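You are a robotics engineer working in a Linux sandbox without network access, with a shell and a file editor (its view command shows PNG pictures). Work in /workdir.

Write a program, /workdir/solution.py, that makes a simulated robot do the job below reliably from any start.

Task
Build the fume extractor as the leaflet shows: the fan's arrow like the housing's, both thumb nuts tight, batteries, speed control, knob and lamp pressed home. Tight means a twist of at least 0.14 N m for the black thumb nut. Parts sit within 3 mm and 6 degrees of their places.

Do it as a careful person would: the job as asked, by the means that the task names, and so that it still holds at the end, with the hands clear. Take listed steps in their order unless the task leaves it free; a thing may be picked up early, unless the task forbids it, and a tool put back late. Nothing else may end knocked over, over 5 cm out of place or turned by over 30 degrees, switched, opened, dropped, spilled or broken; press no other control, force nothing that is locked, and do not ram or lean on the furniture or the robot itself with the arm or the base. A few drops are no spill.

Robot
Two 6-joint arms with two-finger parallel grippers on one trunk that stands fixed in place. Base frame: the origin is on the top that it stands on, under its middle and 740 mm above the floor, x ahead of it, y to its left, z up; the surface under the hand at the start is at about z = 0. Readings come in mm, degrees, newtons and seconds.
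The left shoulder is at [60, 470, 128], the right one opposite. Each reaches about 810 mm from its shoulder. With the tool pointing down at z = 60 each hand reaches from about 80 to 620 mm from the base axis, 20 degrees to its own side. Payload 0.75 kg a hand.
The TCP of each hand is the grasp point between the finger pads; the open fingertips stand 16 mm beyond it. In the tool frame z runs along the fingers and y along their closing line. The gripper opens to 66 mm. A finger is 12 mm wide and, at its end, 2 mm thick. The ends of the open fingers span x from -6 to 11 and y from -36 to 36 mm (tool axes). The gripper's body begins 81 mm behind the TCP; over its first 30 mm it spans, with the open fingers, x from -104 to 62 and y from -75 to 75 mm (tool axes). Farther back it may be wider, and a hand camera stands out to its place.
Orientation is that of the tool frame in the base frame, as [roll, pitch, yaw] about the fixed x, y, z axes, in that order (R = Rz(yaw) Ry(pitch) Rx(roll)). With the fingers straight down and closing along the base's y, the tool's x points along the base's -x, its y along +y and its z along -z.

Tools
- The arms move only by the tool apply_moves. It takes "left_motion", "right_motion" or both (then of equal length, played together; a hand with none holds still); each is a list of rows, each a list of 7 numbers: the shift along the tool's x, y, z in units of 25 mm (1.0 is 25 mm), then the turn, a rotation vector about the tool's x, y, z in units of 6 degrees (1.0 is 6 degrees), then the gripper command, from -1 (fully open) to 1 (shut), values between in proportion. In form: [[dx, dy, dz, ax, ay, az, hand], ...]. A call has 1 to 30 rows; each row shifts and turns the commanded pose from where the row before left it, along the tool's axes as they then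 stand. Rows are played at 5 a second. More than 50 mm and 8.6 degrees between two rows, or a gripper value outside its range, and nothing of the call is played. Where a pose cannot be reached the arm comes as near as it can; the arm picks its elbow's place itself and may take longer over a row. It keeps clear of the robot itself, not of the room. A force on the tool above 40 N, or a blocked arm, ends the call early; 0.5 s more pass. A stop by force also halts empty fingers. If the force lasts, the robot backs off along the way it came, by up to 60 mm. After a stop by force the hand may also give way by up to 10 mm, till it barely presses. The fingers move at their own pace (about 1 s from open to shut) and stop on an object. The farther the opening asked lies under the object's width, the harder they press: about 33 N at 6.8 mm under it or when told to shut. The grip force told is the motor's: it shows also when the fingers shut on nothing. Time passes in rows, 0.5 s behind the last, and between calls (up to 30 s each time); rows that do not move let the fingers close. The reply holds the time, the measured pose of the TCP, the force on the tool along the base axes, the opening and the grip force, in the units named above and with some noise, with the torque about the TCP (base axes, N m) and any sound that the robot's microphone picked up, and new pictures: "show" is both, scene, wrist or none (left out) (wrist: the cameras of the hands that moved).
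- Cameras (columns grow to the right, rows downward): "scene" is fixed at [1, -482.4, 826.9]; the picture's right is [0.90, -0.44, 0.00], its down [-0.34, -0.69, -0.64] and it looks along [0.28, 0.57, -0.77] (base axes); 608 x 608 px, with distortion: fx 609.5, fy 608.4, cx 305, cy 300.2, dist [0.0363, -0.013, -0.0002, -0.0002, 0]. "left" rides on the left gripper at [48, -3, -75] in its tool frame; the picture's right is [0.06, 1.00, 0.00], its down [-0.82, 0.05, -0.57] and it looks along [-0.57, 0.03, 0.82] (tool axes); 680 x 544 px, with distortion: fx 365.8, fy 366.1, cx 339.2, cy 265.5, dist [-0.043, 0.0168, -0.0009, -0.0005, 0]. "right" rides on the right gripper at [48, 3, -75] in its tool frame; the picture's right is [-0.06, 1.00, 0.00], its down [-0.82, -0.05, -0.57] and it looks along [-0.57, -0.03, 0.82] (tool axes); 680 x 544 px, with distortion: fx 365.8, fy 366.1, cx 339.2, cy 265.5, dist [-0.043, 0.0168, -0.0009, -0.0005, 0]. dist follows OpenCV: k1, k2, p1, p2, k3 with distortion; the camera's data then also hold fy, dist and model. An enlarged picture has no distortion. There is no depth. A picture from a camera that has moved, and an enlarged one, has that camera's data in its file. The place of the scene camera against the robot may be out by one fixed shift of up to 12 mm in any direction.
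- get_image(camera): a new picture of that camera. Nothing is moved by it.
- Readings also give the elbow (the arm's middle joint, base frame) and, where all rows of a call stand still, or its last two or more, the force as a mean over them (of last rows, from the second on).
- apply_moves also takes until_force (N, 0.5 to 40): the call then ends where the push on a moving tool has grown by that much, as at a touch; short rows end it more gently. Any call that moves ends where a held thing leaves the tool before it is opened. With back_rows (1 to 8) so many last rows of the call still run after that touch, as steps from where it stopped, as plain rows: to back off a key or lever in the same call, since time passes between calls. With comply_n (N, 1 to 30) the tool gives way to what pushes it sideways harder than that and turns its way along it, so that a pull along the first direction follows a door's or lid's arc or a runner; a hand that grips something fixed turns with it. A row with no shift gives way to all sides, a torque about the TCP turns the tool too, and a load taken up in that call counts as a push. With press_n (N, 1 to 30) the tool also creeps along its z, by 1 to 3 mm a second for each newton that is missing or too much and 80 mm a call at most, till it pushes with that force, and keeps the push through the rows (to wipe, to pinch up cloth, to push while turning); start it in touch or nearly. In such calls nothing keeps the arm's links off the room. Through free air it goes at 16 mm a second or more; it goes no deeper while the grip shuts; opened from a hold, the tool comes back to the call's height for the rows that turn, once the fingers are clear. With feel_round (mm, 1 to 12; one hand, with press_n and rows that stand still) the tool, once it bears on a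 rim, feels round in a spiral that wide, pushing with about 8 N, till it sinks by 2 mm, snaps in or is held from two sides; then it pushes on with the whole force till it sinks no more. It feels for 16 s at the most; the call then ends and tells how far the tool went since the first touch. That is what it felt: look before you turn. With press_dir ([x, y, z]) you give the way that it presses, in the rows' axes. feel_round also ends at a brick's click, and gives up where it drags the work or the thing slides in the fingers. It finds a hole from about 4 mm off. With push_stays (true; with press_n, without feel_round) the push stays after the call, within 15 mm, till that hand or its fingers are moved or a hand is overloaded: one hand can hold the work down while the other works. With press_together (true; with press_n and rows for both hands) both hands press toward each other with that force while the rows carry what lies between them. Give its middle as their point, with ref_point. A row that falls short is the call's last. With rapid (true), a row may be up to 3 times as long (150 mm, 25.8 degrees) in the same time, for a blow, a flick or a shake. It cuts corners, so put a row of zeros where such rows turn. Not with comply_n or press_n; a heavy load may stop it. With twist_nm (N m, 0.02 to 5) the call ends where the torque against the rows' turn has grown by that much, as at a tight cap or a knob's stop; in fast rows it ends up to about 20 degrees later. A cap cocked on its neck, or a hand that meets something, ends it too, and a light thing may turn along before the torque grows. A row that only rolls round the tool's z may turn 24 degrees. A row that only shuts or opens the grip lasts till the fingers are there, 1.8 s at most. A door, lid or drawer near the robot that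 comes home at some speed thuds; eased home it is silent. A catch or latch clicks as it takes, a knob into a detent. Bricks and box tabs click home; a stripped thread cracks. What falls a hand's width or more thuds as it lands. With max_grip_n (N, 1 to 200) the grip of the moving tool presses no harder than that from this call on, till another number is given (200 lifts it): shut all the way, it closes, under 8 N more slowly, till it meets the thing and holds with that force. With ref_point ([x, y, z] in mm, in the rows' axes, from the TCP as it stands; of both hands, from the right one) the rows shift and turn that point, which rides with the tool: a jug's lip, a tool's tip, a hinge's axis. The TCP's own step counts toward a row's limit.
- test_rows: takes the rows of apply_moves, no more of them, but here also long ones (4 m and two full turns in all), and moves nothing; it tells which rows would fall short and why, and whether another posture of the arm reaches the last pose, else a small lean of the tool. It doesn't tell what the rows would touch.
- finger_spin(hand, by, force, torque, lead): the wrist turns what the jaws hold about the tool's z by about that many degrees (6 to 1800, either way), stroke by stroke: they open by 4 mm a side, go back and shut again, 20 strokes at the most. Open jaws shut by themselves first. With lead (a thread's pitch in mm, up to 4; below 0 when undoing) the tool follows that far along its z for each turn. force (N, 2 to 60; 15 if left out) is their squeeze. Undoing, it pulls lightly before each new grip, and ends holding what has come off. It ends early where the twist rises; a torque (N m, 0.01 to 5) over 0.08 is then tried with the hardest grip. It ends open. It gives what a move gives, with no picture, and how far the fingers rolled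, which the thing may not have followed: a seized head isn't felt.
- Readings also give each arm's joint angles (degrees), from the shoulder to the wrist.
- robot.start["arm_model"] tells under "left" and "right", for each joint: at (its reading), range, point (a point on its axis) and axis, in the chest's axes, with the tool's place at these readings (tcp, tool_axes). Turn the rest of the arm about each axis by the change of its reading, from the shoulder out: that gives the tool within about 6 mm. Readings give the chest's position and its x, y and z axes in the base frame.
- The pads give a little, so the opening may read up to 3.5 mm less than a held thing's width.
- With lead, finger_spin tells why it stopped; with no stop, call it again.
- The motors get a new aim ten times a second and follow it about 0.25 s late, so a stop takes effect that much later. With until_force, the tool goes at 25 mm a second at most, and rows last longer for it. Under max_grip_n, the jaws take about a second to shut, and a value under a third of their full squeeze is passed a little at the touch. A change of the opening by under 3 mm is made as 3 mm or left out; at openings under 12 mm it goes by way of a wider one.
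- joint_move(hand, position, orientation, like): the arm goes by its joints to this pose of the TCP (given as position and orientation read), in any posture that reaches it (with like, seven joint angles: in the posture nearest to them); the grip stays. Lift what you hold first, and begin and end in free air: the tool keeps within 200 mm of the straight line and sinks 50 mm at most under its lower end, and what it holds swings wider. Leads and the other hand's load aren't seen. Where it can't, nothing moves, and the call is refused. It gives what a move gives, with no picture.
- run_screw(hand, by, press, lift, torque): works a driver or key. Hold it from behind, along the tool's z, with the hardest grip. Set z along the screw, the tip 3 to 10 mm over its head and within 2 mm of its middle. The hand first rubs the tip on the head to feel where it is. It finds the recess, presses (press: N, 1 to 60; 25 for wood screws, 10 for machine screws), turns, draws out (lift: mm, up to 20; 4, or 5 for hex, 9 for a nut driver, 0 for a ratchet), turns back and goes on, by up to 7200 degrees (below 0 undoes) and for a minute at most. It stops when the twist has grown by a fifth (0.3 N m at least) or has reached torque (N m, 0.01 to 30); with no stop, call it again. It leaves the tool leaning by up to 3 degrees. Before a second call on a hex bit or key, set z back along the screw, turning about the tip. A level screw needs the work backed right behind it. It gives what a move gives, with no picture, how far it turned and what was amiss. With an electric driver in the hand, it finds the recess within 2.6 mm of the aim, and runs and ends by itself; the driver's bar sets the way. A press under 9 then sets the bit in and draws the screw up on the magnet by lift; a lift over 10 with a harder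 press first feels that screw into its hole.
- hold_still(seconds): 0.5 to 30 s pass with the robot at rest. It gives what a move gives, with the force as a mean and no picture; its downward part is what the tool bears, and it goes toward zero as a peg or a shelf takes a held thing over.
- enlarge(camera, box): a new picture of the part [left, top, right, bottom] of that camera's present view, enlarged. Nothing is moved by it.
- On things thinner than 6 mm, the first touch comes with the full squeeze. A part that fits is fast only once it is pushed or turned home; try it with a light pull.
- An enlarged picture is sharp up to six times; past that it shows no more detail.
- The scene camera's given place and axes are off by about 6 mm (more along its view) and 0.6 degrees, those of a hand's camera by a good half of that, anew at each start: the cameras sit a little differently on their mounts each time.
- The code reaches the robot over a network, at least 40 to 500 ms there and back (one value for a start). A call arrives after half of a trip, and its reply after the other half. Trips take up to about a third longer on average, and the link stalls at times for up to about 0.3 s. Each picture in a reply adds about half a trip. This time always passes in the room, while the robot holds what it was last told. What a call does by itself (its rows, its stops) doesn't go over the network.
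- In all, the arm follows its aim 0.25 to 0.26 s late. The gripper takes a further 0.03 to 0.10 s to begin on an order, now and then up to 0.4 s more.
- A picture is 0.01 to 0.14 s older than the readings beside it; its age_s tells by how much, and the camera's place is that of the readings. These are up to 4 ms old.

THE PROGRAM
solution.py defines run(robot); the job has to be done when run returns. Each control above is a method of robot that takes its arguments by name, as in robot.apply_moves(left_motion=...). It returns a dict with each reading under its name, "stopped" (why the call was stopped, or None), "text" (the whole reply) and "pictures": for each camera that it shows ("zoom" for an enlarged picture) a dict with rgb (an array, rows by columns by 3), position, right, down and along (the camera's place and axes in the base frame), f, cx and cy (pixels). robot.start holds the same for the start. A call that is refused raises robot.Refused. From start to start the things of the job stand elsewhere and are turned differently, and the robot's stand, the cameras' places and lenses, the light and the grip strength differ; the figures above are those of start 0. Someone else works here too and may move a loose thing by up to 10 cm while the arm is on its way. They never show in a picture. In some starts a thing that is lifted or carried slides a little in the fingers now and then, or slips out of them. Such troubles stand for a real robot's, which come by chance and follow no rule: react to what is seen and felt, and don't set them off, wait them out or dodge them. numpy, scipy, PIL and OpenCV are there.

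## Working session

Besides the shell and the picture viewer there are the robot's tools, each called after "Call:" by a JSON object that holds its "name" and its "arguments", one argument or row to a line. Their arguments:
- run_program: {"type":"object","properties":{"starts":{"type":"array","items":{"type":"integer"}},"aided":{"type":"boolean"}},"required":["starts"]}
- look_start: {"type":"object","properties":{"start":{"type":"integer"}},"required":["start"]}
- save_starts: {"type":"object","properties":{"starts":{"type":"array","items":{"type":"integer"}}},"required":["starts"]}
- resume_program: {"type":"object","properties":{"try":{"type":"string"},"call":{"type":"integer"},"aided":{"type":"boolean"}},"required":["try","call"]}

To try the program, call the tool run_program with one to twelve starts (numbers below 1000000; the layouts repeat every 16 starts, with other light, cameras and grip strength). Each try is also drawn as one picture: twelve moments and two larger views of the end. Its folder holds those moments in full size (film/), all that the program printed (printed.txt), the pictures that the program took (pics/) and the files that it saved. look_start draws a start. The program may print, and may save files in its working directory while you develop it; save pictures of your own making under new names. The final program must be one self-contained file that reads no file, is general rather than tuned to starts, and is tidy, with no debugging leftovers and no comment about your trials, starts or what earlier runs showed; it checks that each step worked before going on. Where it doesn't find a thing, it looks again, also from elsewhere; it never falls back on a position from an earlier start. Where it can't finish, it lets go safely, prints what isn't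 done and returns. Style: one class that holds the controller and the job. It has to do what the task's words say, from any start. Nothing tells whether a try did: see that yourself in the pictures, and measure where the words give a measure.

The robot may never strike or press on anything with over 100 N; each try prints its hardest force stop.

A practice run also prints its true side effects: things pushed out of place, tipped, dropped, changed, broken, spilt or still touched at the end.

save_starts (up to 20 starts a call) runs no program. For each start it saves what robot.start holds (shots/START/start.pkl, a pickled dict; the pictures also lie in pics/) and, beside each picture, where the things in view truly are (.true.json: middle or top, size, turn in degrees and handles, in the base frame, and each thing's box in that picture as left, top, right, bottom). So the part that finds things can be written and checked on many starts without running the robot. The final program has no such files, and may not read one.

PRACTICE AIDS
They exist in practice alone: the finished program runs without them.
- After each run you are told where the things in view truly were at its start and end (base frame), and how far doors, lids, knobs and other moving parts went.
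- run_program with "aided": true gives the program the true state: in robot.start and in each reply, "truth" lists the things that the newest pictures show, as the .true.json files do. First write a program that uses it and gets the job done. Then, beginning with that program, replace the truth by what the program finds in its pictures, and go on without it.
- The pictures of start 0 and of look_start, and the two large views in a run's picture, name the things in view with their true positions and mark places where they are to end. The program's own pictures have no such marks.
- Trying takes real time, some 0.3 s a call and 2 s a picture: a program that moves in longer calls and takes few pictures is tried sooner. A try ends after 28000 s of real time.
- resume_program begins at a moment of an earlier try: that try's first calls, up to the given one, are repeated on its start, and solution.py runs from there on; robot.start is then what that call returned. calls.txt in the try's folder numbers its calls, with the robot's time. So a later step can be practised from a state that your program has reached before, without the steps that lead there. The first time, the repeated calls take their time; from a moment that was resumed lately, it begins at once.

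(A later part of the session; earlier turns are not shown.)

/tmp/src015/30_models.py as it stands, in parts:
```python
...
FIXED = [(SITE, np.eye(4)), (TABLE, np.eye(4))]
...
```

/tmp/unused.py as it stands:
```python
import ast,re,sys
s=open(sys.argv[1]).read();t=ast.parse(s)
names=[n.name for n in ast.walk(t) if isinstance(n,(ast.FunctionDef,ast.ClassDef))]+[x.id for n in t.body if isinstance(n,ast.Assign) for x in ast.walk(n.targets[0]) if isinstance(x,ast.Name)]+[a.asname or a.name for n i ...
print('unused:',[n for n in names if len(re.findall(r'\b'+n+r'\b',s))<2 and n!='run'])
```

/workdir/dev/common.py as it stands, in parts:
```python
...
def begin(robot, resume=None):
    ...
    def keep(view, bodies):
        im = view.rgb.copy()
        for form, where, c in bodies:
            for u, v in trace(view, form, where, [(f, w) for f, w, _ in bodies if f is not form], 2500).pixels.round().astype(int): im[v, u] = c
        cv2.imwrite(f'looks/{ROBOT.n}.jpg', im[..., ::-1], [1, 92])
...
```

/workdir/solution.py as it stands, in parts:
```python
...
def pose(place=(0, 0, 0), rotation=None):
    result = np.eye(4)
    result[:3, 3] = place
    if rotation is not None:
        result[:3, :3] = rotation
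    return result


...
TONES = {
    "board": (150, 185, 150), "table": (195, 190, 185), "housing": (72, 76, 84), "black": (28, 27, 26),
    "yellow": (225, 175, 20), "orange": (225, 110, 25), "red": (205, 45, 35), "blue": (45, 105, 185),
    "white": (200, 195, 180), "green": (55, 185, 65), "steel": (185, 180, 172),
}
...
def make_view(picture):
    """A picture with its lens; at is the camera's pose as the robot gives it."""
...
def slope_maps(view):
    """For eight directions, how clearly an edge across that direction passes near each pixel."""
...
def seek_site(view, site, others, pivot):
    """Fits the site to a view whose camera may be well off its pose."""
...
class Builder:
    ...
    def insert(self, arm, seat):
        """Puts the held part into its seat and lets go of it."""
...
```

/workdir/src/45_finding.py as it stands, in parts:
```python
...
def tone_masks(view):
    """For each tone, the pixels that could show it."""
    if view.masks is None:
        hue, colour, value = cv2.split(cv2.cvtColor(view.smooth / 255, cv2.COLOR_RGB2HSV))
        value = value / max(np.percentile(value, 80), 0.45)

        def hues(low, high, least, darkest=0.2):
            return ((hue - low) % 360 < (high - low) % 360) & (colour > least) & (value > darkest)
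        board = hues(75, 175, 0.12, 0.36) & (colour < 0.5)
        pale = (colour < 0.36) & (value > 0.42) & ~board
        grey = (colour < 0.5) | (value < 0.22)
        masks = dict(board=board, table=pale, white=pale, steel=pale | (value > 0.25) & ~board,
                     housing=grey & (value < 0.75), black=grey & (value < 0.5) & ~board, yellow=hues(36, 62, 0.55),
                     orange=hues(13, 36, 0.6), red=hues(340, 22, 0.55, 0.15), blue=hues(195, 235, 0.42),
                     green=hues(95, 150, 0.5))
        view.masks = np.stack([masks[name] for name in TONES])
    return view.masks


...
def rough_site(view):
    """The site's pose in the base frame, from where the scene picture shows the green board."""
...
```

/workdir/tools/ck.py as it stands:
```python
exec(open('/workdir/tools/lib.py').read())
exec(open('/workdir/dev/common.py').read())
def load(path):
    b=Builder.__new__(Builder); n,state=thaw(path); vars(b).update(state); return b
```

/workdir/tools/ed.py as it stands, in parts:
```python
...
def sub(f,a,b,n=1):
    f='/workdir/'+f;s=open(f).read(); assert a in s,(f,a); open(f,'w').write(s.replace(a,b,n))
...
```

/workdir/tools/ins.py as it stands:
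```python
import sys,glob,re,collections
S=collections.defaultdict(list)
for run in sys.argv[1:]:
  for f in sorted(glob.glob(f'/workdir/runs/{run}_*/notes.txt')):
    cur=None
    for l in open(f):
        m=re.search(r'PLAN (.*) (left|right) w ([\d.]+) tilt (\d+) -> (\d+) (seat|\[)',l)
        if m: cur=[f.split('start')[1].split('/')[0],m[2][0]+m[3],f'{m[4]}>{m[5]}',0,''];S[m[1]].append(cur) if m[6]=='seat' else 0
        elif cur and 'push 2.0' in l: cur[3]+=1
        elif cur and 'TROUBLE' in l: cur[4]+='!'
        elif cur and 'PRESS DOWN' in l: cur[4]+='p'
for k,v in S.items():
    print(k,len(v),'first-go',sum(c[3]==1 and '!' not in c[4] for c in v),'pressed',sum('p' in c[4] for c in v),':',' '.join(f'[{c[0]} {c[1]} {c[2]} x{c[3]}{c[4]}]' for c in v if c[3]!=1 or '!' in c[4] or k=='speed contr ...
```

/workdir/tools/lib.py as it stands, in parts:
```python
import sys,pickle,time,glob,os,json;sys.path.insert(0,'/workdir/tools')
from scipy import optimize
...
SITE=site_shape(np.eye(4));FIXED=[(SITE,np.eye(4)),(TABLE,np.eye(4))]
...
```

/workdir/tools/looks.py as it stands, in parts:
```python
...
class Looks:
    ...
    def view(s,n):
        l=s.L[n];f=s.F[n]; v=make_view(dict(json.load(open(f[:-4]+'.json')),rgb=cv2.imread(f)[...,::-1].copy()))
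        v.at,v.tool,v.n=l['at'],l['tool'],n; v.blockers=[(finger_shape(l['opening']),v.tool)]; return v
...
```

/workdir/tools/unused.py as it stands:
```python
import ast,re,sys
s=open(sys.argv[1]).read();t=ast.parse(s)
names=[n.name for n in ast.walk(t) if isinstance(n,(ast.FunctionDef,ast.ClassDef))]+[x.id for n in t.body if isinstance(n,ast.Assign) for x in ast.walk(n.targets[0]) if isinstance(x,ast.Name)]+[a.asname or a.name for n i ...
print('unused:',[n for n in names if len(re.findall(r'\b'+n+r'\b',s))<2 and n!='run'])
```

Call:
{"name": "run_program", "arguments": {
  "starts": [66,71,76,80,91,77]
}}

```text
start 66: the program ran to its end; ended at 1684 s after 790 calls; force stops 0; side effects: none; picture: runs/025_start66/film.png
truly, at the start (base frame, mm): intake grille middle [278.0, 377.0, 59.0], turned -90.0 degrees; fleece filter middle [278.0, 332.0, 59.0], turned -90.0 degrees; pleated filter middle [278.0, 284.0, 59.0], turned -90.0 degrees; carbon filter middle [278.0, 232.0, 59.0], turned -90.0 degrees; extractor fan middle [165.0, 135.0, 40.0], turned 156.0 degrees; intake grille middle [393.0, 377.0, 59.0], turned -90.0 degrees; extractor lid middle [403.0, 257.0, 30.0], turned -90.0 degrees; black thumb nut middle [421.0, -295.0, 14.0], turned -18.0 degrees; slide-in battery middle [439.0, 62.0, 18.0], turned 129.0 degrees; black thumb nut middle [269.0, -186.0, 14.0], turned -105.0 degrees; slide-in battery middle [367.0, -247.0, 18.0], turned -154.0 degrees; speed control middle [431.0, -231.0, 21.0], turned -88.0 degrees; speed knob middle [490.0, -116.0, 10.0], turned 99.0 degrees; pilot lamp middle [208.0, -118.0, 16.0], turned -163.0 degrees; extractor housing middle [306.0, 22.0, 67.0], turned -90.0 degrees; extractor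 work board middle [338.0, 32.0, 13.0], turned -90.0 degrees
truly, at the end (base frame, mm): fleece filter middle [332.0, 61.0, 61.0], turned -90.0 degrees; intake grille middle [332.0, 78.0, 61.0], turned -90.0 degrees; extractor lid middle [332.0, 22.0, 116.0], turned -90.0 degrees; slide-in battery middle [254.0, 52.0, 53.0], turned 90.0 degrees; black thumb nut middle [288.0, 22.0, 120.0], turned -124.0 degrees; slide-in battery middle [254.0, 94.0, 53.0], turned 90.0 degrees; speed control middle [255.0, 0.0, 39.0], turned 90.0 degrees; speed knob middle [255.0, 0.0, 56.0], turned 173.0 degrees; pilot lamp middle [255.0, -48.0, 46.0], turned 158.0 degrees; blue work t-shirt middle [351.0, -477.0, 44.0], its own corners (two of the hem, then the upper outer ends) [[342.0, -383.0, 3.0], [370.0, -488.0, 2.0], [221.0, -396.0, 12.0], [410.0, -408.0, 1.0]], the middle of its top edge [318.0, -587.0, 5.0], 12% lying open
battery: a straight move is out of reach
The fume extractor is built.

start 71: the program ran to its end; ended at 1870 s after 853 calls; force stops 1, the hardest at 40 N; side effects: none; picture: runs/025_start71/film.png
truly, at the start (base frame, mm): intake grille middle [278.0, 377.0, 59.0], turned -90.0 degrees; fleece filter middle [278.0, 332.0, 59.0], turned -90.0 degrees; pleated filter middle [278.0, 284.0, 59.0], turned -90.0 degrees; carbon filter middle [278.0, 232.0, 59.0], turned -90.0 degrees; extractor fan middle [147.0, 198.0, 13.0], turned 97.0 degrees; intake grille middle [393.0, 377.0, 59.0], turned -90.0 degrees; extractor lid middle [403.0, 257.0, 30.0], turned -90.0 degrees; black thumb nut middle [226.0, -285.0, 14.0], turned -66.0 degrees; slide-in battery middle [419.0, -21.0, 18.0], turned -110.0 degrees; black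 thumb nut middle [126.0, -161.0, 6.0], turned 33.0 degrees; slide-in battery middle [335.0, -313.0, 18.0], turned 105.0 degrees; speed control middle [282.0, -169.0, 21.0], turned 89.0 degrees; speed knob middle [407.0, -101.0, 16.0], turned 118.0 degrees; pilot lamp middle [214.0, -230.0, 16.0], turned -132.0 degrees; extractor housing middle [306.0, 22.0, 67.0], turned -90.0 degrees; extractor work board middle [338.0, 32.0, 13.0], turned -90.0 degrees
truly, at the end (base frame, mm): fleece filter middle [334.0, 61.0, 61.0], turned -91.0 degrees; intake grille middle [333.0, 78.0, 61.0], turned -91.0 degrees; extractor lid middle [332.0, 23.0, 116.0], turned -91.0 degrees; black thumb nut middle [288.0, 23.0, 120.0], turned -73.0 degrees; slide-in battery middle [256.0, 53.0, 53.0], turned 89.0 degrees; black thumb nut middle [377.0, 22.0, 120.0], turned -81.0 degrees; slide-in battery middle [256.0, 95.0, 53.0], turned 89.0 degrees; speed control middle [255.0, 1.0, 39.0], turned 89.0 degrees; speed knob middle [255.0, 1.0, 56.0], turned -142.0 degrees; pilot lamp middle [254.0, -47.0, 46.0], turned 157.0 degrees; blue work t-shirt middle [351.0, -477.0, 44.0], its own corners (two of the hem, then the upper outer ends) [[343.0, -383.0, 3.0], [370.0, -488.0, 2.0], [222.0, -396.0, 12.0], [410.0, -408.0, 1.0]], the middle of its top edge [319.0, -587.0, 5.0], 12% lying open
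fan: the fan did not stand up
fan: the fan did not stand up
The fume extractor is built.

start 76: the program ran to its end; ended at 1668 s after 714 calls; force stops 0; side effects: none; picture: runs/025_start76/film.png
truly, at the start (base frame, mm): intake grille middle [278.0, 377.0, 59.0], turned -90.0 degrees; fleece filter middle [278.0, 332.0, 59.0], turned -90.0 degrees; pleated filter middle [278.0, 284.0, 59.0], turned -90.0 degrees; carbon filter middle [278.0, 232.0, 59.0], turned -90.0 degrees; extractor fan middle [135.0, 7.0, 13.0], turned -122.0 degrees; intake grille middle [393.0, 377.0, 59.0], turned -90.0 degrees; extractor lid middle [403.0, 257.0, 30.0], turned -90.0 degrees; black thumb nut middle [205.0, -150.0, 14.0], turned 148.0 degrees; slide-in battery middle [439.0, 125.0, 18.0], turned 175.0 degrees; black thumb nut middle [253.0, -251.0, 14.0], turned -132.0 degrees; slide-in battery middle [402.0, -264.0, 18.0], turned 67.0 degrees; speed control middle [63.0, -136.0, 13.0], turned 56.0 degrees; speed knob middle [444.0, -186.0, 16.0], turned 102.0 degrees; pilot lamp middle [247.0, -137.0, 16.0], turned -115.0 degrees; extractor housing middle [306.0, 22.0, 67.0], turned -90.0 degrees; extractor work board middle [338.0, 32.0, 13.0], turned -90.0 degrees
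truly, at the end (base frame, mm): fleece filter middle [333.0, 60.0, 61.0], turned -90.0 degrees; intake grille middle [333.0, 77.0, 61.0], turned -90.0 degrees; extractor lid middle [333.0, 22.0, 116.0], turned -90.0 degrees; black thumb nut middle [288.0, 22.0, 120.0], turned 141.0 degrees; slide-in battery middle [254.0, 94.0, 53.0], turned 90.0 degrees; black thumb nut middle [377.0, 22.0, 120.0], turned 166.0 degrees; slide-in battery middle [254.0, 52.0, 54.0], turned -90.0 degrees; speed control middle [255.0, 0.0, 39.0], turned 90.0 degrees; speed knob middle [255.0, 0.0, 56.0], turned -115.0 degrees; pilot lamp middle [255.0, -48.0, 46.0], turned 152.0 degrees; blue work t-shirt middle [351.0, -477.0, 44.0], its own corners (two of the hem, then the upper outer ends) [[343.0, -383.0, 3.0], [370.0, -488.0, 2.0], [222.0, -396.0, 12.0], [410.0, -408.0, 1.0]], the middle of its top edge [319.0, -587.0, 5.0], 12% lying open
The fume extractor is built.

start 80: the program ran to its end; ended at 1619 s after 753 calls; force stops 0; side effects: none; picture: runs/025_start80/film.png
truly, at the start (base frame, mm): intake grille middle [278.0, 377.0, 59.0], turned -90.0 degrees; fleece filter middle [278.0, 332.0, 59.0], turned -90.0 degrees; pleated filter middle [278.0, 284.0, 59.0], turned -90.0 degrees; carbon filter middle [278.0, 232.0, 59.0], turned -90.0 degrees; extractor fan middle [278.0, 174.0, 52.0], turned -90.0 degrees; intake grille middle [393.0, 377.0, 59.0], turned -90.0 degrees; extractor lid middle [419.0, 277.0, 30.0], turned 78.0 degrees; black thumb nut middle [292.0, -301.0, 14.0], turned 22.0 degrees; slide-in battery middle [387.0, 151.0, 18.0], turned 177.0 degrees; black thumb nut middle [190.0, -22.0, 8.0], turned 100.0 degrees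; slide-in battery middle [227.0, -242.0, 18.0], turned 76.0 degrees; speed control middle [152.0, -149.0, 13.0], turned -21.0 degrees; speed knob middle [350.0, -95.0, 16.0], turned 16.0 degrees; pilot lamp middle [220.0, -297.0, 16.0], turned -55.0 degrees; blue work t-shirt middle [351.0, -477.0, 44.0], its own corners (two of the hem, then the upper outer ends) [[342.0, -383.0, 3.0], [370.0, -488.0, 2.0], [221.0, -396.0, 12.0], [410.0, -408.0, 1.0]], the middle of its top edge [318.0, -587.0, 5.0], 12% lying open; extractor housing middle [306.0, 22.0, 67.0], turned -90.0 degrees
truly, at the end (base frame, mm): fleece filter middle [332.0, 61.0, 61.0], turned -90.0 degrees; intake grille middle [332.0, 77.0, 61.0], turned -90.0 degrees; extractor lid middle [332.0, 23.0, 116.0], turned 91.0 degrees; black thumb nut middle [377.0, 22.0, 120.0], turned -48.0 degrees; slide-in battery middle [254.0, 52.0, 53.0], turned 90.0 degrees; black thumb nut middle [288.0, 22.0, 120.0], turned 90.0 degrees; slide-in battery middle [254.0, 94.0, 54.0], turned 90.0 degrees; speed control middle [255.0, 0.0, 39.0], turned 90.0 degrees; speed knob middle [255.0, 0.0, 56.0], turned -117.0 degrees; pilot lamp middle [255.0, -48.0, 46.0], turned 153.0 degrees; blue work t-shirt middle [351.0, -477.0, 44.0], its own corners (two of the hem, then the upper outer ends) [[342.0, -383.0, 3.0], [370.0, -488.0, 2.0], [221.0, -396.0, 12.0], [410.0, -408.0, 1.0]], the middle of its top edge [318.0, -587.0, 5.0], 12% lying open
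The fume extractor is built.

start 91: the program ran to its end; ended at 1712 s after 769 calls; force stops 0; side effects: none; picture: runs/025_start91/film.png
truly, at the start (base frame, mm): intake grille middle [278.0, 377.0, 59.0], turned -90.0 degrees; fleece filter middle [278.0, 332.0, 59.0], turned -90.0 degrees; pleated filter middle [278.0, 284.0, 59.0], turned -90.0 degrees; carbon filter middle [278.0, 232.0, 59.0], turned -90.0 degrees; extractor fan middle [200.0, 155.0, 48.0], turned 179.0 degrees; intake grille middle [393.0, 377.0, 59.0], turned -90.0 degrees; extractor lid middle [422.0, 274.0, 30.0], turned -91.0 degrees; black thumb nut middle [444.0, -242.0, 14.0], turned -104.0 degrees; slide-in battery middle [417.0, 100.0, 18.0], turned 42.0 degrees; black thumb nut middle [191.0, -186.0, 10.0], turned -125.0 degrees; slide-in battery middle [373.0, -238.0, 18.0], turned 169.0 degrees; speed control middle [311.0, -289.0, 21.0], turned -58.0 degrees; speed knob middle [429.0, -129.0, 16.0], turned -36.0 degrees; pilot lamp middle [139.0, -266.0, 8.0], turned -10.0 degrees; extractor housing middle [306.0, 22.0, 67.0], turned -90.0 degrees; extractor work board middle [338.0, 32.0, 13.0], turned -90.0 degrees
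truly, at the end (base frame, mm): extractor lid middle [332.0, 23.0, 116.0], turned -90.0 degrees; black thumb nut middle [377.0, 22.0, 120.0], turned -87.0 degrees; slide-in battery middle [254.0, 52.0, 53.0], turned 90.0 degrees; black thumb nut middle [288.0, 22.0, 120.0], turned 80.0 degrees; slide-in battery middle [254.0, 94.0, 53.0], turned 90.0 degrees; speed control middle [254.0, 0.0, 39.0], turned 90.0 degrees; speed knob middle [254.0, 0.0, 56.0], turned 114.0 degrees; pilot lamp middle [254.0, -48.0, 46.0], turned -169.0 degrees; blue work t-shirt middle [351.0, -477.0, 44.0], its own corners (two of the hem, then the upper outer ends) [[342.0, -383.0, 3.0], [370.0, -488.0, 2.0], [221.0, -396.0, 12.0], [410.0, -408.0, 1.0]], the middle of its top edge [318.0, -587.0, 5.0], 12% lying open
The fume extractor is built.

start 77: the program ran to its end; ended at 1703 s after 780 calls; force stops 0; side effects: none; picture: runs/025_start77/film.png
truly, at the start (base frame, mm): intake grille middle [278.0, 377.0, 59.0], turned -90.0 degrees; fleece filter middle [278.0, 332.0, 59.0], turned -90.0 degrees; pleated filter middle [278.0, 284.0, 59.0], turned -90.0 degrees; carbon filter middle [278.0, 232.0, 59.0], turned -90.0 degrees; extractor fan middle [278.0, 174.0, 52.0], turned -90.0 degrees; intake grille middle [393.0, 377.0, 59.0], turned -90.0 degrees; extractor lid middle [403.0, 257.0, 30.0], turned -90.0 degrees; black thumb nut middle [200.0, -42.0, 14.0], turned 127.0 degrees; slide-in battery middle [422.0, -35.0, 18.0], turned -129.0 degrees; black thumb nut middle [233.0, -241.0, 14.0], turned -69.0 degrees; slide-in battery middle [220.0, -101.0, 18.0], turned -173.0 degrees; speed control middle [447.0, -261.0, 21.0], turned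 5.0 degrees; speed knob middle [468.0, -98.0, 16.0], turned 0.0 degrees; pilot lamp middle [274.0, -310.0, 16.0], turned -174.0 degrees; extractor housing middle [306.0, 22.0, 67.0], turned -90.0 degrees; extractor work board middle [338.0, 32.0, 13.0], turned -90.0 degrees
truly, at the end (base frame, mm): intake grille middle [333.0, -32.0, 61.0], turned -90.0 degrees; extractor fan middle [333.0, -5.0, 54.0], turned -90.0 degrees; extractor lid middle [333.0, 23.0, 116.0], turned -90.0 degrees; black thumb nut middle [378.0, 23.0, 120.0], turned 54.0 degrees; slide-in battery middle [255.0, 52.0, 53.0], turned 90.0 degrees; black thumb nut middle [289.0, 23.0, 120.0], turned -75.0 degrees; slide-in battery middle [255.0, 94.0, 53.0], turned 90.0 degrees; speed control middle [256.0, 1.0, 39.0], turned 90.0 degrees; speed knob middle [256.0, 1.0, 56.0], turned -36.0 degrees; pilot lamp middle [256.0, -47.0, 46.0], turned 140.0 degrees; blue work t-shirt middle [351.0, -477.0, 44.0], its own corners (two of the hem, then the upper outer ends) [[343.0, -383.0, 3.0], [370.0, -488.0, 2.0], [222.0, -396.0, 12.0], [410.0, -408.0, 1.0]], the middle of its top edge [319.0, -587.0, 5.0], 12% lying open
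speed control: the speed control is not where it was
The fume extractor is built.
```

```bash
cd /workdir && python3 tools/duct.py 025; cat tools/duct.py; grep -E "TROUBLE|STOP|STAND|SLIDE|EXAMINE|FOUND|followed" runs/025_start71/notes.txt | head -50
```

```text
# montage of the filled duct before the lid goes on: python3 tools/duct.py NNN
import sys,glob,json,cv2,numpy as np
tiles=[]
for d in sorted(glob.glob(f'/workdir/runs/{sys.argv[1]}_start*')):
    s=int(d.split('start')[-1]);y0=-28 if s%16==15 else 22;best=(-1,None)
    for f in sorted(glob.glob(d+'/pics/*_[lr]*.png')):
        c=json.load(open(f[:-4]+'.json'));R=np.array([c['right'],c['down'],c['along']]);e=np.array(c['position'])
        g=np.stack(np.meshgrid(np.linspace(85,-85,420),np.linspace(75,-75,370)),-1)
        P=np.dstack([333+g[...,1],y0+g[...,0],np.full(g.shape[:2],94.)]);L=(P-e)@R.T
        if L[...,2].min()<20 or np.linalg.norm(e-[333,y0,94])>330: continue
        uv=(L[...,:2]/L[...,2:]*c['f']+[c['cx'],c['cy']]).astype(np.float32)
        im=cv2.remap(cv2.imread(f),uv,None,cv2.INTER_LINEAR);h,sa,v=cv2.split(cv2.cvtColor(im,cv2.COLOR_BGR2HSV))
        m=lambda a,b:((h>=a)&(h<=b)&(sa>130)&(v>60))[70:300,40:380].sum()
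        score=min(m(19,31)/500,m(98,118)/5000,(m(0,5)+m(172,180))/3500,1)*(m(8,16)<1500)
        score+=int(f.split('/')[-1].split('_')[0])*1e-3*(score>.45)
        if score>best[0]: best=(score,cv2.putText(im,f'{s} {f.split("/")[-1][:-4]}',(4,16),0,.55,(0,255,255),1))
    tiles.append(best[1])
tiles+=[0*tiles[0]]*(-len(tiles)%3)
cv2.imwrite('/tmp/a.png',np.vstack([np.hstack(tiles[i:i+3]) for i in range(0,len(tiles),3)]))
[37 82s] SLIDE True right 0.0 tilt 9 to [96.27 -9.82 18.  ]
[44 126s]   followed 7 [ 4.72 -4.05  4.09 -0.28 -0.17 -0.53] [-12.7, -15.6, 1.5]
[50 136s] EXAMINE battery True (array([ 94.2, -18. ,  18. ]), array([ 0.25,  0.97, -0.  ]))
[50 136s] STAND UP (array([-185.5,  176.2,   12.6]), array([ 0.09, -1.  ,  0.  ]))
[56 161s]   followed 23 [-5.68 -0.83  1.3  -0.04  0.6  -0.61] [-6.2, 8.0, 19.8]
[62 170s] EXAMINE fan False (array([-130.4,  176.2,   44.6]), array([ 0.  , -1.  , -0.09]))
[62 170s] TROUBLE in stand_up Lost('the fan did not stand up') ['stand_up', 'tip_up']
[74 200s] EXAMINE fan True (array([-180. ,  175.2,   12.6]), array([ 0.09, -1.  ,  0.  ]))
[74 200s] FOUND fan (array([-180. ,  175.2,   12.6]), array([ 0.09, -1.  ,  0.  ]))
[74 200s] STAND UP (array([-180. ,  175.2,   12.6]), array([ 0.09, -1.  ,  0.  ]))
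[79 217s]   followed 23 [-6.13 -0.55  1.47  0.17  0.75 -0.76] [-6.2, 8.9, 17.1]
[85 226s] EXAMINE fan False (array([-130.4,  175.2,   44.8]), array([ 0.  , -1.  , -0.09]))
[85 226s] TROUBLE in stand_up Lost('the fan did not stand up') ['stand_up', 'tip_up']
[97 254s] EXAMINE fan True (array([-180.1,  176.1,   12.6]), array([ 0.09, -1.  , -0.  ]))
[97 254s] FOUND fan (array([-180.1,  176.1,   12.6]), array([ 0.09, -1.  , -0.  ]))
[97 254s] STAND UP (array([-180.1,  176.1,   12.6]), array([ 0.09, -1.  , -0.  ]))
[102 270s]   followed 23 [-7.77  0.1   1.27  0.26  0.61 -0.56] [-7.2, 8.4, 17.8]
[108 280s] EXAMINE fan True (array([-185. ,  174.6,   12.6]), array([ 0.24, -0.97,  0.  ]))
[108 280s] STAND UP (array([-185. ,  174.6,   12.6]), array([ 0.24, -0.97,  0.  ]))
[113 297s]   followed 23 [-7.53 -0.39  1.11  0.06  0.91 -0.54] [-7.0, 8.5, 19.0]
[119 306s] EXAMINE fan True (array([-180.3,  175.7,   12.6]), array([ 0.14, -0.99,  0.  ]))
[119 306s] STAND UP (array([-180.3,  175.7,   12.6]), array([ 0.14, -0.99,  0.  ]))
[125 322s]   followed 23 [-5.92 -0.54  1.44  0.08  0.61 -0.46] [-6.9, 9.7, 21.1]
[131 332s] EXAMINE fan True (array([-181.6,  178.5,   12.6]), array([ 0.1 , -0.99,  0.  ]))
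[131 332s] STAND UP (array([-181.6,  178.5,   12.6]), array([ 0.1 , -0.99,  0.  ]))
[136 349s]   followed 23 [-7.2  -0.31  1.22  0.2   0.74 -0.77] [-6.4, 6.5, 17.9]
[142 359s] EXAMINE fan True (array([-179.8,  180.3,   12.6]), array([ 0.12, -0.99,  0.  ]))
[142 359s] STAND UP (array([-179.8,  180.3,   12.6]), array([ 0.12, -0.99,  0.  ]))
[147 375s]   followed 23 [-9.47 -1.12  0.93  0.18  0.83 -0.68] [-7.8, 8.2, 18.4]
[153 385s] EXAMINE fan True (array([-129.8,  182.7,   48. ]), array([-0.01, -1.  ,  0.  ]))
[470 1031s]    STOP apply_moves stopped in row 3 (left hand): the torque grew by the amount asked; the commanded pose is now the measured one
[482 1050s]    STOP apply_moves stopped in row 3 (left hand): the torque grew by the amount asked; the commanded pose is now the measured one
[488 1061s]    STOP apply_moves stopped in row 16 (left hand): the torque grew by the amount asked; the commanded pose is now the measured one
[593 1349s]    STOP apply_moves stopped in row 30 (left hand): the torque grew by the amount asked; the commanded pose is now the measured one
[599 1367s]    STOP apply_moves stopped in row 9 (left hand): the torque grew by the amount asked; the commanded pose is now the measured one
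[656 1482s]    STOP apply_moves stopped in row 4 (left hand): the force on the tool passed its limit at 40 N (the readings are from after the stop); the commanded pose is now the measured one
```

```bash
cd /workdir && for s in 66 76 80 91 77; do echo == $s; grep -E "TROUBLE|STOP apply_moves (a |force|the )|EXAMINE|FOUND|SHOVE" runs/025_start$s/notes.txt | cut -c1-220 | head -12; done; python3 tools/ins.py 025
```

```text
== 66
[41 123s] TROUBLE in pick Trouble('a straight move is out of reach') ['pick', 'glide']
== 76
[49 142s] EXAMINE fan True (array([-184.6,  142.8,   12.6]), array([ 1., -0., -0.]))
[62 177s] EXAMINE fan True (array([-129.4,  141.6,   47. ]), array([ 0., -0., -1.]))
== 80
[42 112s] EXAMINE lamp True (array([-113.4, -319.3,   16.2]), array([-0.96, -0.26,  0.07]))
[46 126s] EXAMINE knob True (array([  16.9, -117.3,   16. ]), array([-0.,  0.,  1.]))
[51 144s] EXAMINE thumb nut True (array([-143.4,  -44.6,    7.7]), array([-0.38,  0.02,  0.92]))
== 91
[39 109s] EXAMINE knob True (array([  95.7, -150.8,   16. ]), array([-0.,  0.,  1.]))
[45 134s] EXAMINE thumb nut True (array([-141.6, -207.8,   10.2]), array([-0.72,  0.02,  0.69]))
== 77
[587 1330s] TROUBLE in pick Lost('the speed control is not where it was') ['pick', 'sight_part']
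[598 1357s] EXAMINE speed control True (array([  50.6, -299.2,   21. ]), array([ 0.08, -1.  ,  0.  ]))
[598 1357s] FOUND speed control (array([  50.6, -299.2,   21. ]), array([ 0.08, -1.  ,  0.  ]))
fan 6 first-go 6 pressed 0 : 
fleece filter 6 first-go 6 pressed 0 : 
pleated filter 6 first-go 6 pressed 0 : 
carbon filter 6 first-go 6 pressed 0 : 
grille 12 first-go 12 pressed 0 : 
lid 6 first-go 6 pressed 0 : 
thumb nut 12 first-go 7 pressed 0 : [71 r21.4 11>11 x3] [71 r21.4 0>0 x2] [77 r21.4 3>3 x2] [80 r21.4 11>11 x3] [91 r21.4 11>11 x3]
battery 12 first-go 11 pressed 7 : [80 l38 45>45 x2]
speed control 6 first-go 6 pressed 6 : [66 r30 53>38 x1p] [71 r6 4>4 x1p] [76 r30 52>38 x1p] [77 l6 4>4 x1p] [80 r30 53>38 x1p] [91 r30 48>42 x1p]
lamp 6 first-go 6 pressed 3 : 
knob 6 first-go 5 pressed 6 : [77 r19.5 11>11 x8p]
```

```bash
cd /workdir; for d in runs/025_start*; do echo $d $(stat -c %y $d/solution.py | cut -c12-19) $(stat -c %y $d/notes.txt | cut -c12-19) $(stat -c %y $d/film.png | cut -c12-19) $(ls -tr $d/pics | head -1 | xargs -I{} stat -c %y $d/pics/{} | cut -c12-19) $(ls -tr $d/looks | head -1 | xargs -I{} stat -c %y $d/looks/{} | cut -c12-19) $(tail -1 $d/notes.txt); done; for d in runs/02[23]_start*; do echo $d $(stat -c %y $d/solution.py | cut -c12-19) $(stat -c %y $d/film.png | cut -c12-19) $(ls $d/pics/*.png | wc -l); done; free -m; nproc; cat /sys/fs/cgroup/memory.max /sys/fs/cgroup/cpu.max 2>/dev/null; df -h /workdir | tail -1
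```

```text
runs/025_start66 18:27:01 19:31:34 00:00:00 00:00:00 18:31:46 [790 1684s] cpu 200 MB 535
runs/025_start71 18:27:18 19:44:22 00:00:00 00:00:00 18:32:15 [853 1870s] cpu 235 MB 456
runs/025_start76 18:27:01 19:32:52 00:00:00 00:00:00 18:32:16 [714 1668s] cpu 185 MB 537
runs/025_start77 18:27:02 19:35:30 00:00:00 00:00:00 18:31:38 [780 1703s] cpu 225 MB 469
runs/025_start80 18:27:02 19:31:02 00:00:00 00:00:00 18:30:38 [753 1619s] cpu 194 MB 492
runs/025_start91 18:27:17 19:32:50 00:00:00 00:00:00 18:30:55 [769 1712s] cpu 194 MB 498
runs/022_start48 13:36:26 00:00:00 138
runs/022_start49 13:36:26 00:00:00 140
runs/022_start52 13:36:25 00:00:00 151
runs/022_start57 13:36:26 00:00:00 153
runs/022_start58 13:36:45 00:00:00 162
runs/022_start59 13:36:45 00:00:00 132
runs/023_start66 16:14:44 00:00:00 231
runs/023_start67 16:14:23 00:00:00 170
runs/023_start69 16:14:43 00:00:00 138
runs/023_start70 16:14:23 00:00:00 140
runs/023_start71 16:14:23 00:00:00 116
runs/023_start76 16:14:22 00:00:00 113
               total        used        free      shared  buff/cache   available
Mem:            3984         367        3322          13         547        3617
Swap:              0           0           0
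2
/dev/vda        252G  9.9G   72G  13% /
```

View /tmp/a.png

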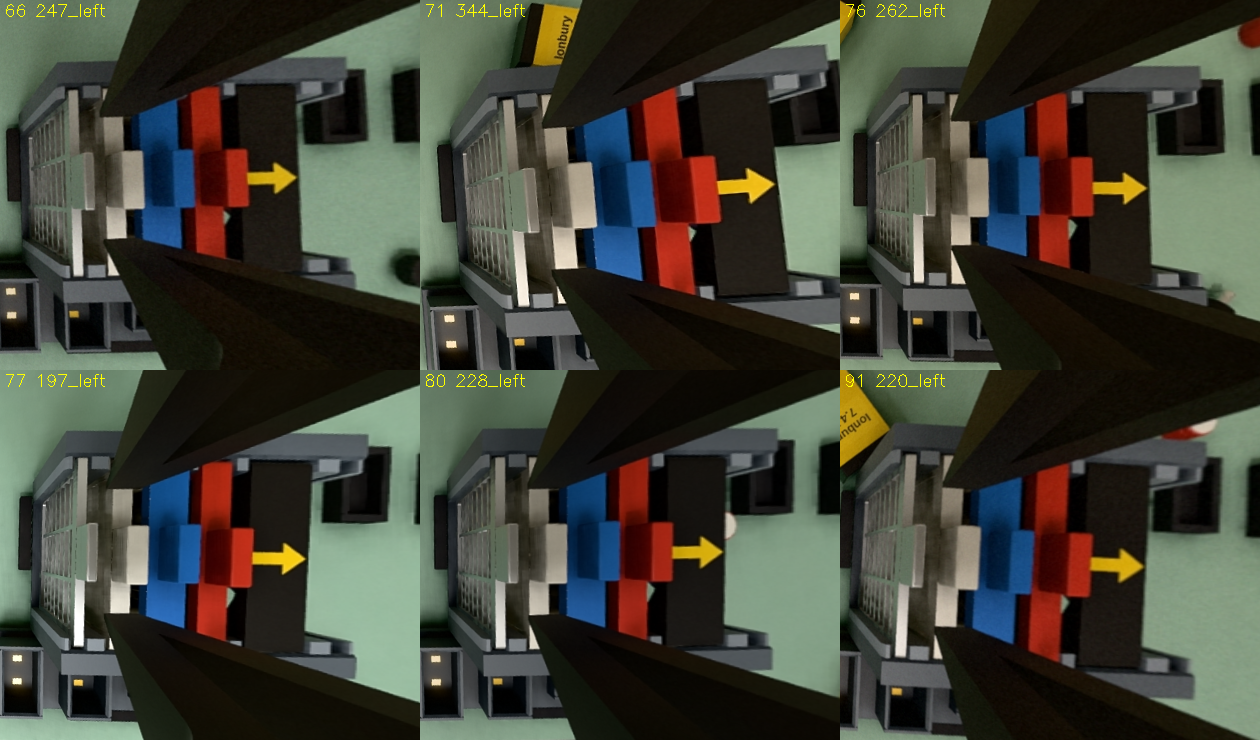

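```bash
cd /workdir && awk '/STAND UP/{c++} c==1||c==7' runs/025_start71/notes.txt | head -34 | cut -c1-170 | grep -v "look \|CHECK"; echo; grep -h -B4 -A4 "followed 23" runs/025_start76/notes.txt runs/020_start39/notes.txt runs/020_start28/notes.txt runs/021_start23/notes.txt runs/017_start4/notes.txt runs/018_start23/notes.txt| grep "followed 23\|EXAMINE\|STAND" | cut -c1-150; echo; grep -n "" runs/025_start71/notes.txt | awk -F'[][ ]' '$2>=646 && $2<=662' | cut -c1-200 | grep -v "look "
```

```text
[50 136s] STAND UP (array([-185.5,  176.2,   12.6]), array([ 0.09, -1.  ,  0.  ]))
[54 153s]   settle from [-0.2  -0.48 -0.31  0.15 -0.16 -0.32] to [-0.2  -0.48 -0.31  0.15 -0.16 -0.32]
[56 161s]   followed 23 [-5.68 -0.83  1.3  -0.04  0.6  -0.61] [-6.2, 8.0, 19.8]
[62 170s] EXAMINE fan False (array([-130.4,  176.2,   44.6]), array([ 0.  , -1.  , -0.09]))
[62 170s] TROUBLE in stand_up Lost('the fan did not stand up') ['stand_up', 'tip_up']
[62 170s] BACK OFF
[62 170s] RECOVER fan (array([-130.4,  176.2,   44.6]), array([ 0.  , -1.  , -0.09]))
[74 200s] EXAMINE fan True (array([-180. ,  175.2,   12.6]), array([ 0.09, -1.  ,  0.  ]))
[74 200s] FOUND fan (array([-180. ,  175.2,   12.6]), array([ 0.09, -1.  ,  0.  ]))
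[142 359s] STAND UP (array([-179.8,  180.3,   12.6]), array([ 0.12, -0.99,  0.  ]))
[145 368s]   settle from [ 0.56 -0.39 -0.45 -0.04 -0.32  0.22] to [ 0.56 -0.39 -0.45 -0.04 -0.32  0.22]
[147 375s]   followed 23 [-9.47 -1.12  0.93  0.18  0.83 -0.68] [-7.8, 8.2, 18.4]
[153 385s] EXAMINE fan True (array([-129.8,  182.7,   48. ]), array([-0.01, -1.  ,  0.  ]))
[161 409s] PLAN fan left w 25 tilt 8 -> 8 seat cost 10

[49 142s] STAND UP (array([-184.6,  142.8,   12.6]), array([ 1., -0., -0.]))
[56 166s]   followed 23 [-10.02  -0.56   1.79   0.31   0.7   -1.03] [-7.9, 11.0, 20.8]
[62 177s] EXAMINE fan True (array([-129.4,  141.6,   47. ]), array([ 0., -0., -1.]))
[123 306s] STAND UP (array([-185.8,  176.3,   12.6]), array([ 0.09, -1.  ,  0.  ]))
[129 325s]   followed 23 [-5.48 -1.58  2.16  0.06  0.64 -0.29] [-6.5, 9.4, 18.3]
[135 335s] EXAMINE fan True (array([-130. ,  175.1,   48. ]), array([-0.01, -1.  , -0.  ]))
[51 143s] STAND UP (array([-184. ,  142.3,   12.6]), array([ 1.  , -0.01,  0.  ]))
[57 164s]   followed 23 [-7.19 -1.08  1.76  0.12  0.45 -0.7 ] [-7.4, 8.7, 17.0]
[63 174s] EXAMINE fan False (array([-130.4,  142.3,   47.7]), array([ 0.  , -0.01, -1.  ]))
[71 192s] STAND UP (array([-181.3,  140.4,   12.6]), array([ 0.09, -1.  ,  0.  ]))
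[76 207s]   followed 23 [-10.12  -0.83   1.56   0.42   1.07  -0.93] [-7.0, 8.3, 19.7]
[82 217s] EXAMINE fan True (array([-129.5,  140.5,   47.4]), array([-0.01, -1.  , -0.01]))
[58 182s] STAND UP (array([-196.4,  154.4,   12.6]), array([-0.05, -1.  , -0.  ]))
[63 202s]   followed 23 [-6.04 -0.48  3.25  0.07  0.57 -0.5 ] [-6.9 11.  21.1]
[69 212s] EXAMINE fan True (array([-129.9,  153.9,   47.5]), array([-0.01, -1.  ,  0.  ]))
[60 163s] STAND UP (array([-185.7,  176.1,   12.6]), array([ 0.09, -1.  ,  0.  ]))
[66 182s]   followed 23 [-8.65 -0.87  2.23  0.26  1.12 -0.75] [-8.  10.5 19.8]
[72 193s] EXAMINE fan True (array([-129.7,  175. ,   46.7]), array([-0., -1., -0.]))

519:[648 1467s]   opening 36 35.4 moved [ 0.19 -0.3  -0.8  -0.    0.   -0.  ]
521:[650 1470s] GAUGE battery 4.7 q0.86 [-0.71  0.02  4.72  0.11  0.63  0.09]
522:[650 1470s] PRESS DOWN battery 30.0
524:[654 1478s]   settle from [-0.25 -0.2   1.16 -0.04 -0.07 -0.06] to [-0.25 -0.2   1.16 -0.04 -0.07 -0.06]
525:[655 1480s]   push 5.0 miss [ 0.31 -1.63  1.84 -0.21 -0.17 -0.1 ] F [-0.1, -0.2, 11.4]
526:[656 1482s]    STOP apply_moves stopped in row 4 (left hand): the force on the tool passed its limit at 40 N (the readings are from after the stop); the commanded pose is now the measured one
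527:[656 1482s]    TEXT heard: snap / stopped in row 4 (left hand): the force on the tool passed its limit at 40 N (the readings are from after the stop); the commanded pose is now the measured one
530:[662 1491s] GAUGE battery -0.3 q0.92 [-0.26 -0.34 -0.33 -0.03  0.92 -0.19]
531:[662 1491s] CHECKPOINT DONE 9 battery
532:[662 1491s] PLAN battery right w 38 tilt 0 -> 0 [-237.5  -225.31   10.  ] cost 79
```

```bash
cd /workdir && awk '/PLAN knob/{c++} c>=1' runs/025_start77/notes.txt | grep "PLAN\|load\|push\|settle\|GAUGE" | cut -c1-190 | tail -48; grep -c "" runs/025_start71/calls.txt; sed -n 52,58p runs/025_start71/calls.txt | cut -c1-200
```

```text
[694 1556s] PLAN knob right w 19.5 tilt 11 -> 11 seat cost 10
[699 1568s]   settle from [-0.08 -0.79 -0.1   0.28 -0.09 -0.49] to [-0.08 -0.79 -0.1   0.28 -0.09 -0.49]
[700 1570s]   settle from [ 0.4   0.07  0.44  0.18 -0.06  0.13] to [ 0.4   0.07  0.44  0.18 -0.06  0.13]
[705 1581s]   load change [-0.75 -0.02 -4.49 -0.23 -1.36  0.09] total [-0.75 -0.02 -4.49 -0.23 -1.36  0.09] w 18.2
[707 1586s]   load change [-0.03  0.05 -0.07 -0.21 -0.31  0.08] total [-0.75  0.02 -4.56 -0.44 -1.68  0.17] w 18.2
[709 1588s]   settle from [ 0.23  0.71  0.2   0.11 -0.12  0.06] to [ 0.21 -0.15 -0.1   0.01 -0.15  0.04]
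[710 1590s]   push 2.0 miss [ 0.36  0.61  6.4   0.12 -0.22 -0.1 ] F [-2.4, -4.1, 13.2]
[711 1591s]   load change [-0.01  0.02 -0.04 -0.14 -0.04  0.05] total [-0.75  0.03 -4.6  -0.58 -1.72  0.23] w 18.2
[713 1594s]   load change [-0.08  0.02  0.15  0.05 -0.04 -0.02] total [-0.82  0.05 -4.45 -0.53 -1.76  0.21] w 18.2
[719 1599s]   settle from [ 0.15 -0.26  1.39 -0.28 -0.05 -0.14] to [ 0.14  0.75  0.17  0.2   0.04 -0.01]
[720 1602s]   push 2.0 miss [ 0.22  0.89  6.37  0.28 -0.33  0.14] F [-0.2, -4.1, 12.3]
[721 1602s]   load change [ 0.07  0.06 -0.19 -0.17  0.02  0.07] total [-0.76  0.09 -4.64 -0.7  -1.74  0.28] w 18.2
[723 1605s]   load change [-0.04 -0.01  0.12  0.03  0.04 -0.01] total [-0.8   0.08 -4.52 -0.67 -1.69  0.27] w 18.2
[726 1609s]   settle from [-0.21 -0.58 -0.45 -0.18  0.02 -0.03] to [ 0.12 -0.06  0.76 -0.08 -0.08  0.18]
[727 1611s]   push 2.0 miss [ 0.38  0.57  6.36  0.19 -0.25  0.26] F [-2.5, -6.1, 12.6]
[728 1612s]   load change [ 0.11  0.03 -0.21 -0.02  0.14  0.01] total [-0.71  0.11 -4.72 -0.7  -1.55  0.28] w 18.2
[730 1615s]   load change [-0.07 -0.05  0.14  0.15 -0.06 -0.06] total [-0.78  0.07 -4.59 -0.54 -1.61  0.22] w 18.2
[732 1617s]   settle from [ 0.12 -0.72 -1.62 -0.53 -0.05  0.03] to [ 0.25 -0.   -0.53 -0.3  -0.05  0.01]
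[733 1619s]   push 2.0 miss [ 0.84  0.68  7.64  0.48 -0.39 -0.03] F [-3.5, -9.6, 11.4]
[734 1620s]   load change [ 0.03  0.04 -0.09 -0.05 -0.01  0.02] total [-0.75  0.11 -4.68 -0.59 -1.62  0.25] w 18.2
[736 1623s]   load change [ 0.01 -0.03  0.04  0.1   0.2  -0.04] total [-0.75  0.09 -4.63 -0.49 -1.42  0.21] w 18.2
[737 1624s]   settle from [-0.2  -0.63 -0.66 -0.37  0.13  0.  ] to [ 0.04  0.51 -0.24  0.04  0.04  0.01]
[738 1627s]   push 2.0 miss [ 0.6   0.84  6.41  0.41 -0.33  0.07] F [-0.9, 0.1, 13.8]
[739 1628s]   load change [-0.04  0.05 -0.07 -0.1  -0.26  0.05] total [-0.77  0.12 -4.7  -0.6  -1.68  0.26] w 18.2
[741 1630s]   load change [-0.01 -0.02  0.09  0.15  0.12 -0.05] total [-0.79  0.12 -4.61 -0.44 -1.56  0.2 ] w 18.2
[743 1633s]   settle from [-0.23 -0.01 -2.31 -0.45  0.24  0.07] to [-0.09  0.45 -0.22 -0.    0.02  0.09]
[744 1635s]   push 2.0 miss [ 0.2   0.78  6.94  0.57 -0.32  0.07] F [1.3, 3.5, 15.3]
[745 1636s]   load change [ 0.04  0.03 -0.13 -0.11 -0.01  0.05] total [-0.76  0.14 -4.74 -0.56 -1.57  0.25] w 18.2
[747 1639s]   load change [-0.03  0.01  0.08  0.02  0.09 -0.  ] total [-0.79  0.15 -4.65 -0.54 -1.49  0.25] w 18.2
[749 1641s]   settle from [ 0.31 -0.33 -1.26 -0.25 -0.03  0.07] to [-0.07  0.11 -0.52 -0.   -0.04  0.05]
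[750 1643s]   push 2.0 miss [ 0.59  0.49  7.55  0.27 -0.32  0.05] F [0.4, 3.2, 16.6]
[751 1644s]   load change [ 0.    0.02 -0.08 -0.06 -0.07  0.03] total [-0.78  0.16 -4.74 -0.6  -1.55  0.28] w 18.2
[753 1647s]   load change [-0.02 -0.05  0.1   0.1   0.01 -0.04] total [-0.8   0.13 -4.63 -0.5  -1.54  0.24] w 18.2
[755 1650s]   settle from [-0.04 -0.41 -0.83 -0.18  0.06  0.1 ] to [-0.1  -0.51 -0.12 -0.18  0.05  0.1 ]
[756 1652s]   push 2.0 miss [-0.26  0.78 -1.74 -0.02 -0.03  0.1 ] F [-0.2, -2.4, 3.2]
[757 1653s]   load change [-0.01 -0.   -0.05  0.06 -0.14 -0.02] total [-0.8   0.13 -4.68 -0.44 -1.68  0.22] w 18.2
[758 1655s]   push 4.0 miss [-0.04  0.13  2.17  0.12 -0.1   0.04] F [-0.9, -1.3, 13.1]
[764 1664s] GAUGE knob 1.6 q0.91 [-0.24  0.14  1.64 -0.21 -0.1   0.02]
[769 1679s]   settle from [-0.37 -0.34 -0.45 -0.21 -0.12  0.03] to [-0.37 -0.34 -0.45 -0.21 -0.12  0.03]
[770 1681s]   push 5.0 miss [-0.51 -0.01  0.49  0.03  0.26  0.04] F [-3.4, 7.2, 9.1]
[778 1696s] GAUGE knob -0.1 q0.91 [ 0.07  0.06 -0.06  0.01 -0.2   0.02]
853
52 150.4 s apply_moves
53 151.2 s apply_moves
54 153.0 s apply_moves
55 155.2 s apply_moves
56 160.9 s apply_moves
57 162.1 s apply_moves
58 163.7 s apply_moves
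```

```bash
cd /workdir && python3 - <<'EOF'
import sys;sys.path.insert(0,'/workdir/tools')
from ed import sub,method
f='src/45_finding.py'
sub(f,"""        view.masks = np.stack([masks[name] for name in TONES])
    return view.masks
""","""        view.masks = np.packbits([masks[name] for name in TONES], -1)
    return np.unpackbits(view.masks, -1, view.size[0]).view(bool)
""")
f='src/55_room.py'
sub(f,"2000","500",3)
sub('dev/common.py',"im = view.rgb.copy()","im = np.uint8(view.smooth)")
EOF
grep -n "500" src/55_room.py; export OMP_NUM_THREADS=1; sed -i 's/for v in b.recent: del v.rgb/for v in b.recent: del v.rgb;v.masks=None;v.ground=None/; s/^b.recent=\[\];/print([None if p.pose is None else p.pose[:3,3].round().tolist() for p in b.parts]);b.recent=[];/' /tmp/mem.py; (timeout 100 python3 /tmp/mem.py > /tmp/m.txt 2>&1 &); python3 tools/build.py; python3 tools/unused.py solution.py; awk 'length>120' solution.py; timeout 100 python3 - <<'EOF'
exec(open('/workdir/tools/lib.py').read())
s=pickle.load(open('/workdir/shots/3/start.pkl','rb'))
print(rough_site(make_view(s['pictures']['scene']))[:3,3])
v=make_view(s['pictures']['right']);m=slope_maps(v);print(m.shape,m.dtype,m.max(),tone_masks(v).shape,tone_masks(v).dtype)
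f=sorted(glob.glob('/workdir/runs/025_start66/pics/0*_[lr]*.png'))[2];d=json.load(open(f[:-3]+'json'));d['rgb']=cv2.imread(f)[...,::-1].copy()
v=make_view(d);v.at=pose(-np.array([333,22,0.]))@v.at;r=seek_site(v,SITE,FIXED[1:],v.at[:3,3]);print(r.score,r.count)
EOF
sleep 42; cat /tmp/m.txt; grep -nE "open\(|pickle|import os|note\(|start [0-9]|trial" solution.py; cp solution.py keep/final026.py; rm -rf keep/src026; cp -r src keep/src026
```

```text
29:    for start in range(0, len(tools), 500):
30:        some = tools[start:start + 500].astype(np.float32)
32:        result[start:start + 500] = (placed[..., 2] - heights_at(maps, classes, placed) - HEADROOM[classes]).min(1)
unused: []
[335.  15.   0.]
(8, 544, 680) float32 0.7317189 (11, 544, 680) bool
0.6637827404119727 264.04190611807013
import now 95 peak 211
load now 168 peak 165
```

```bash
cd /workdir && sleep 8; cat /tmp/m.txt; pgrep -fa mem.py; free -m; cmp solution.py keep/final026.py && tail -5 solution.py
```

```text
import now 95 peak 211
load now 168 peak 165
inventory 51 s 17 views now 183 peak 271
[[-168.0, 113.0, -0.0], [-55.0, 310.0, 12.0], [-55.0, 262.0, 12.0], [-55.0, 210.0, 11.0], [-55.0, 355.0, 11.0], [60.0, 355.0, 11.0], [70.0, 235.0, 8.0], [-64.0, -208.0, 8.0], [88.0, -317.0, 8.0], [3.0, -285.0, 18.0], [83.0, 67.0, 18.0], [118.0, -252.0, 21.0], [-142.0, -118.0, 15.0], [150.0, -138.0, 9.0]]
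freed now 183 peak 0
plan now 266 peak 266
               total        used        free      shared  buff/cache   available
Mem:            3984         359        3267          13         611        3625
Swap:              0           0           0
                return self.withdraw()


def run(robot):
    Builder(robot).build()
```

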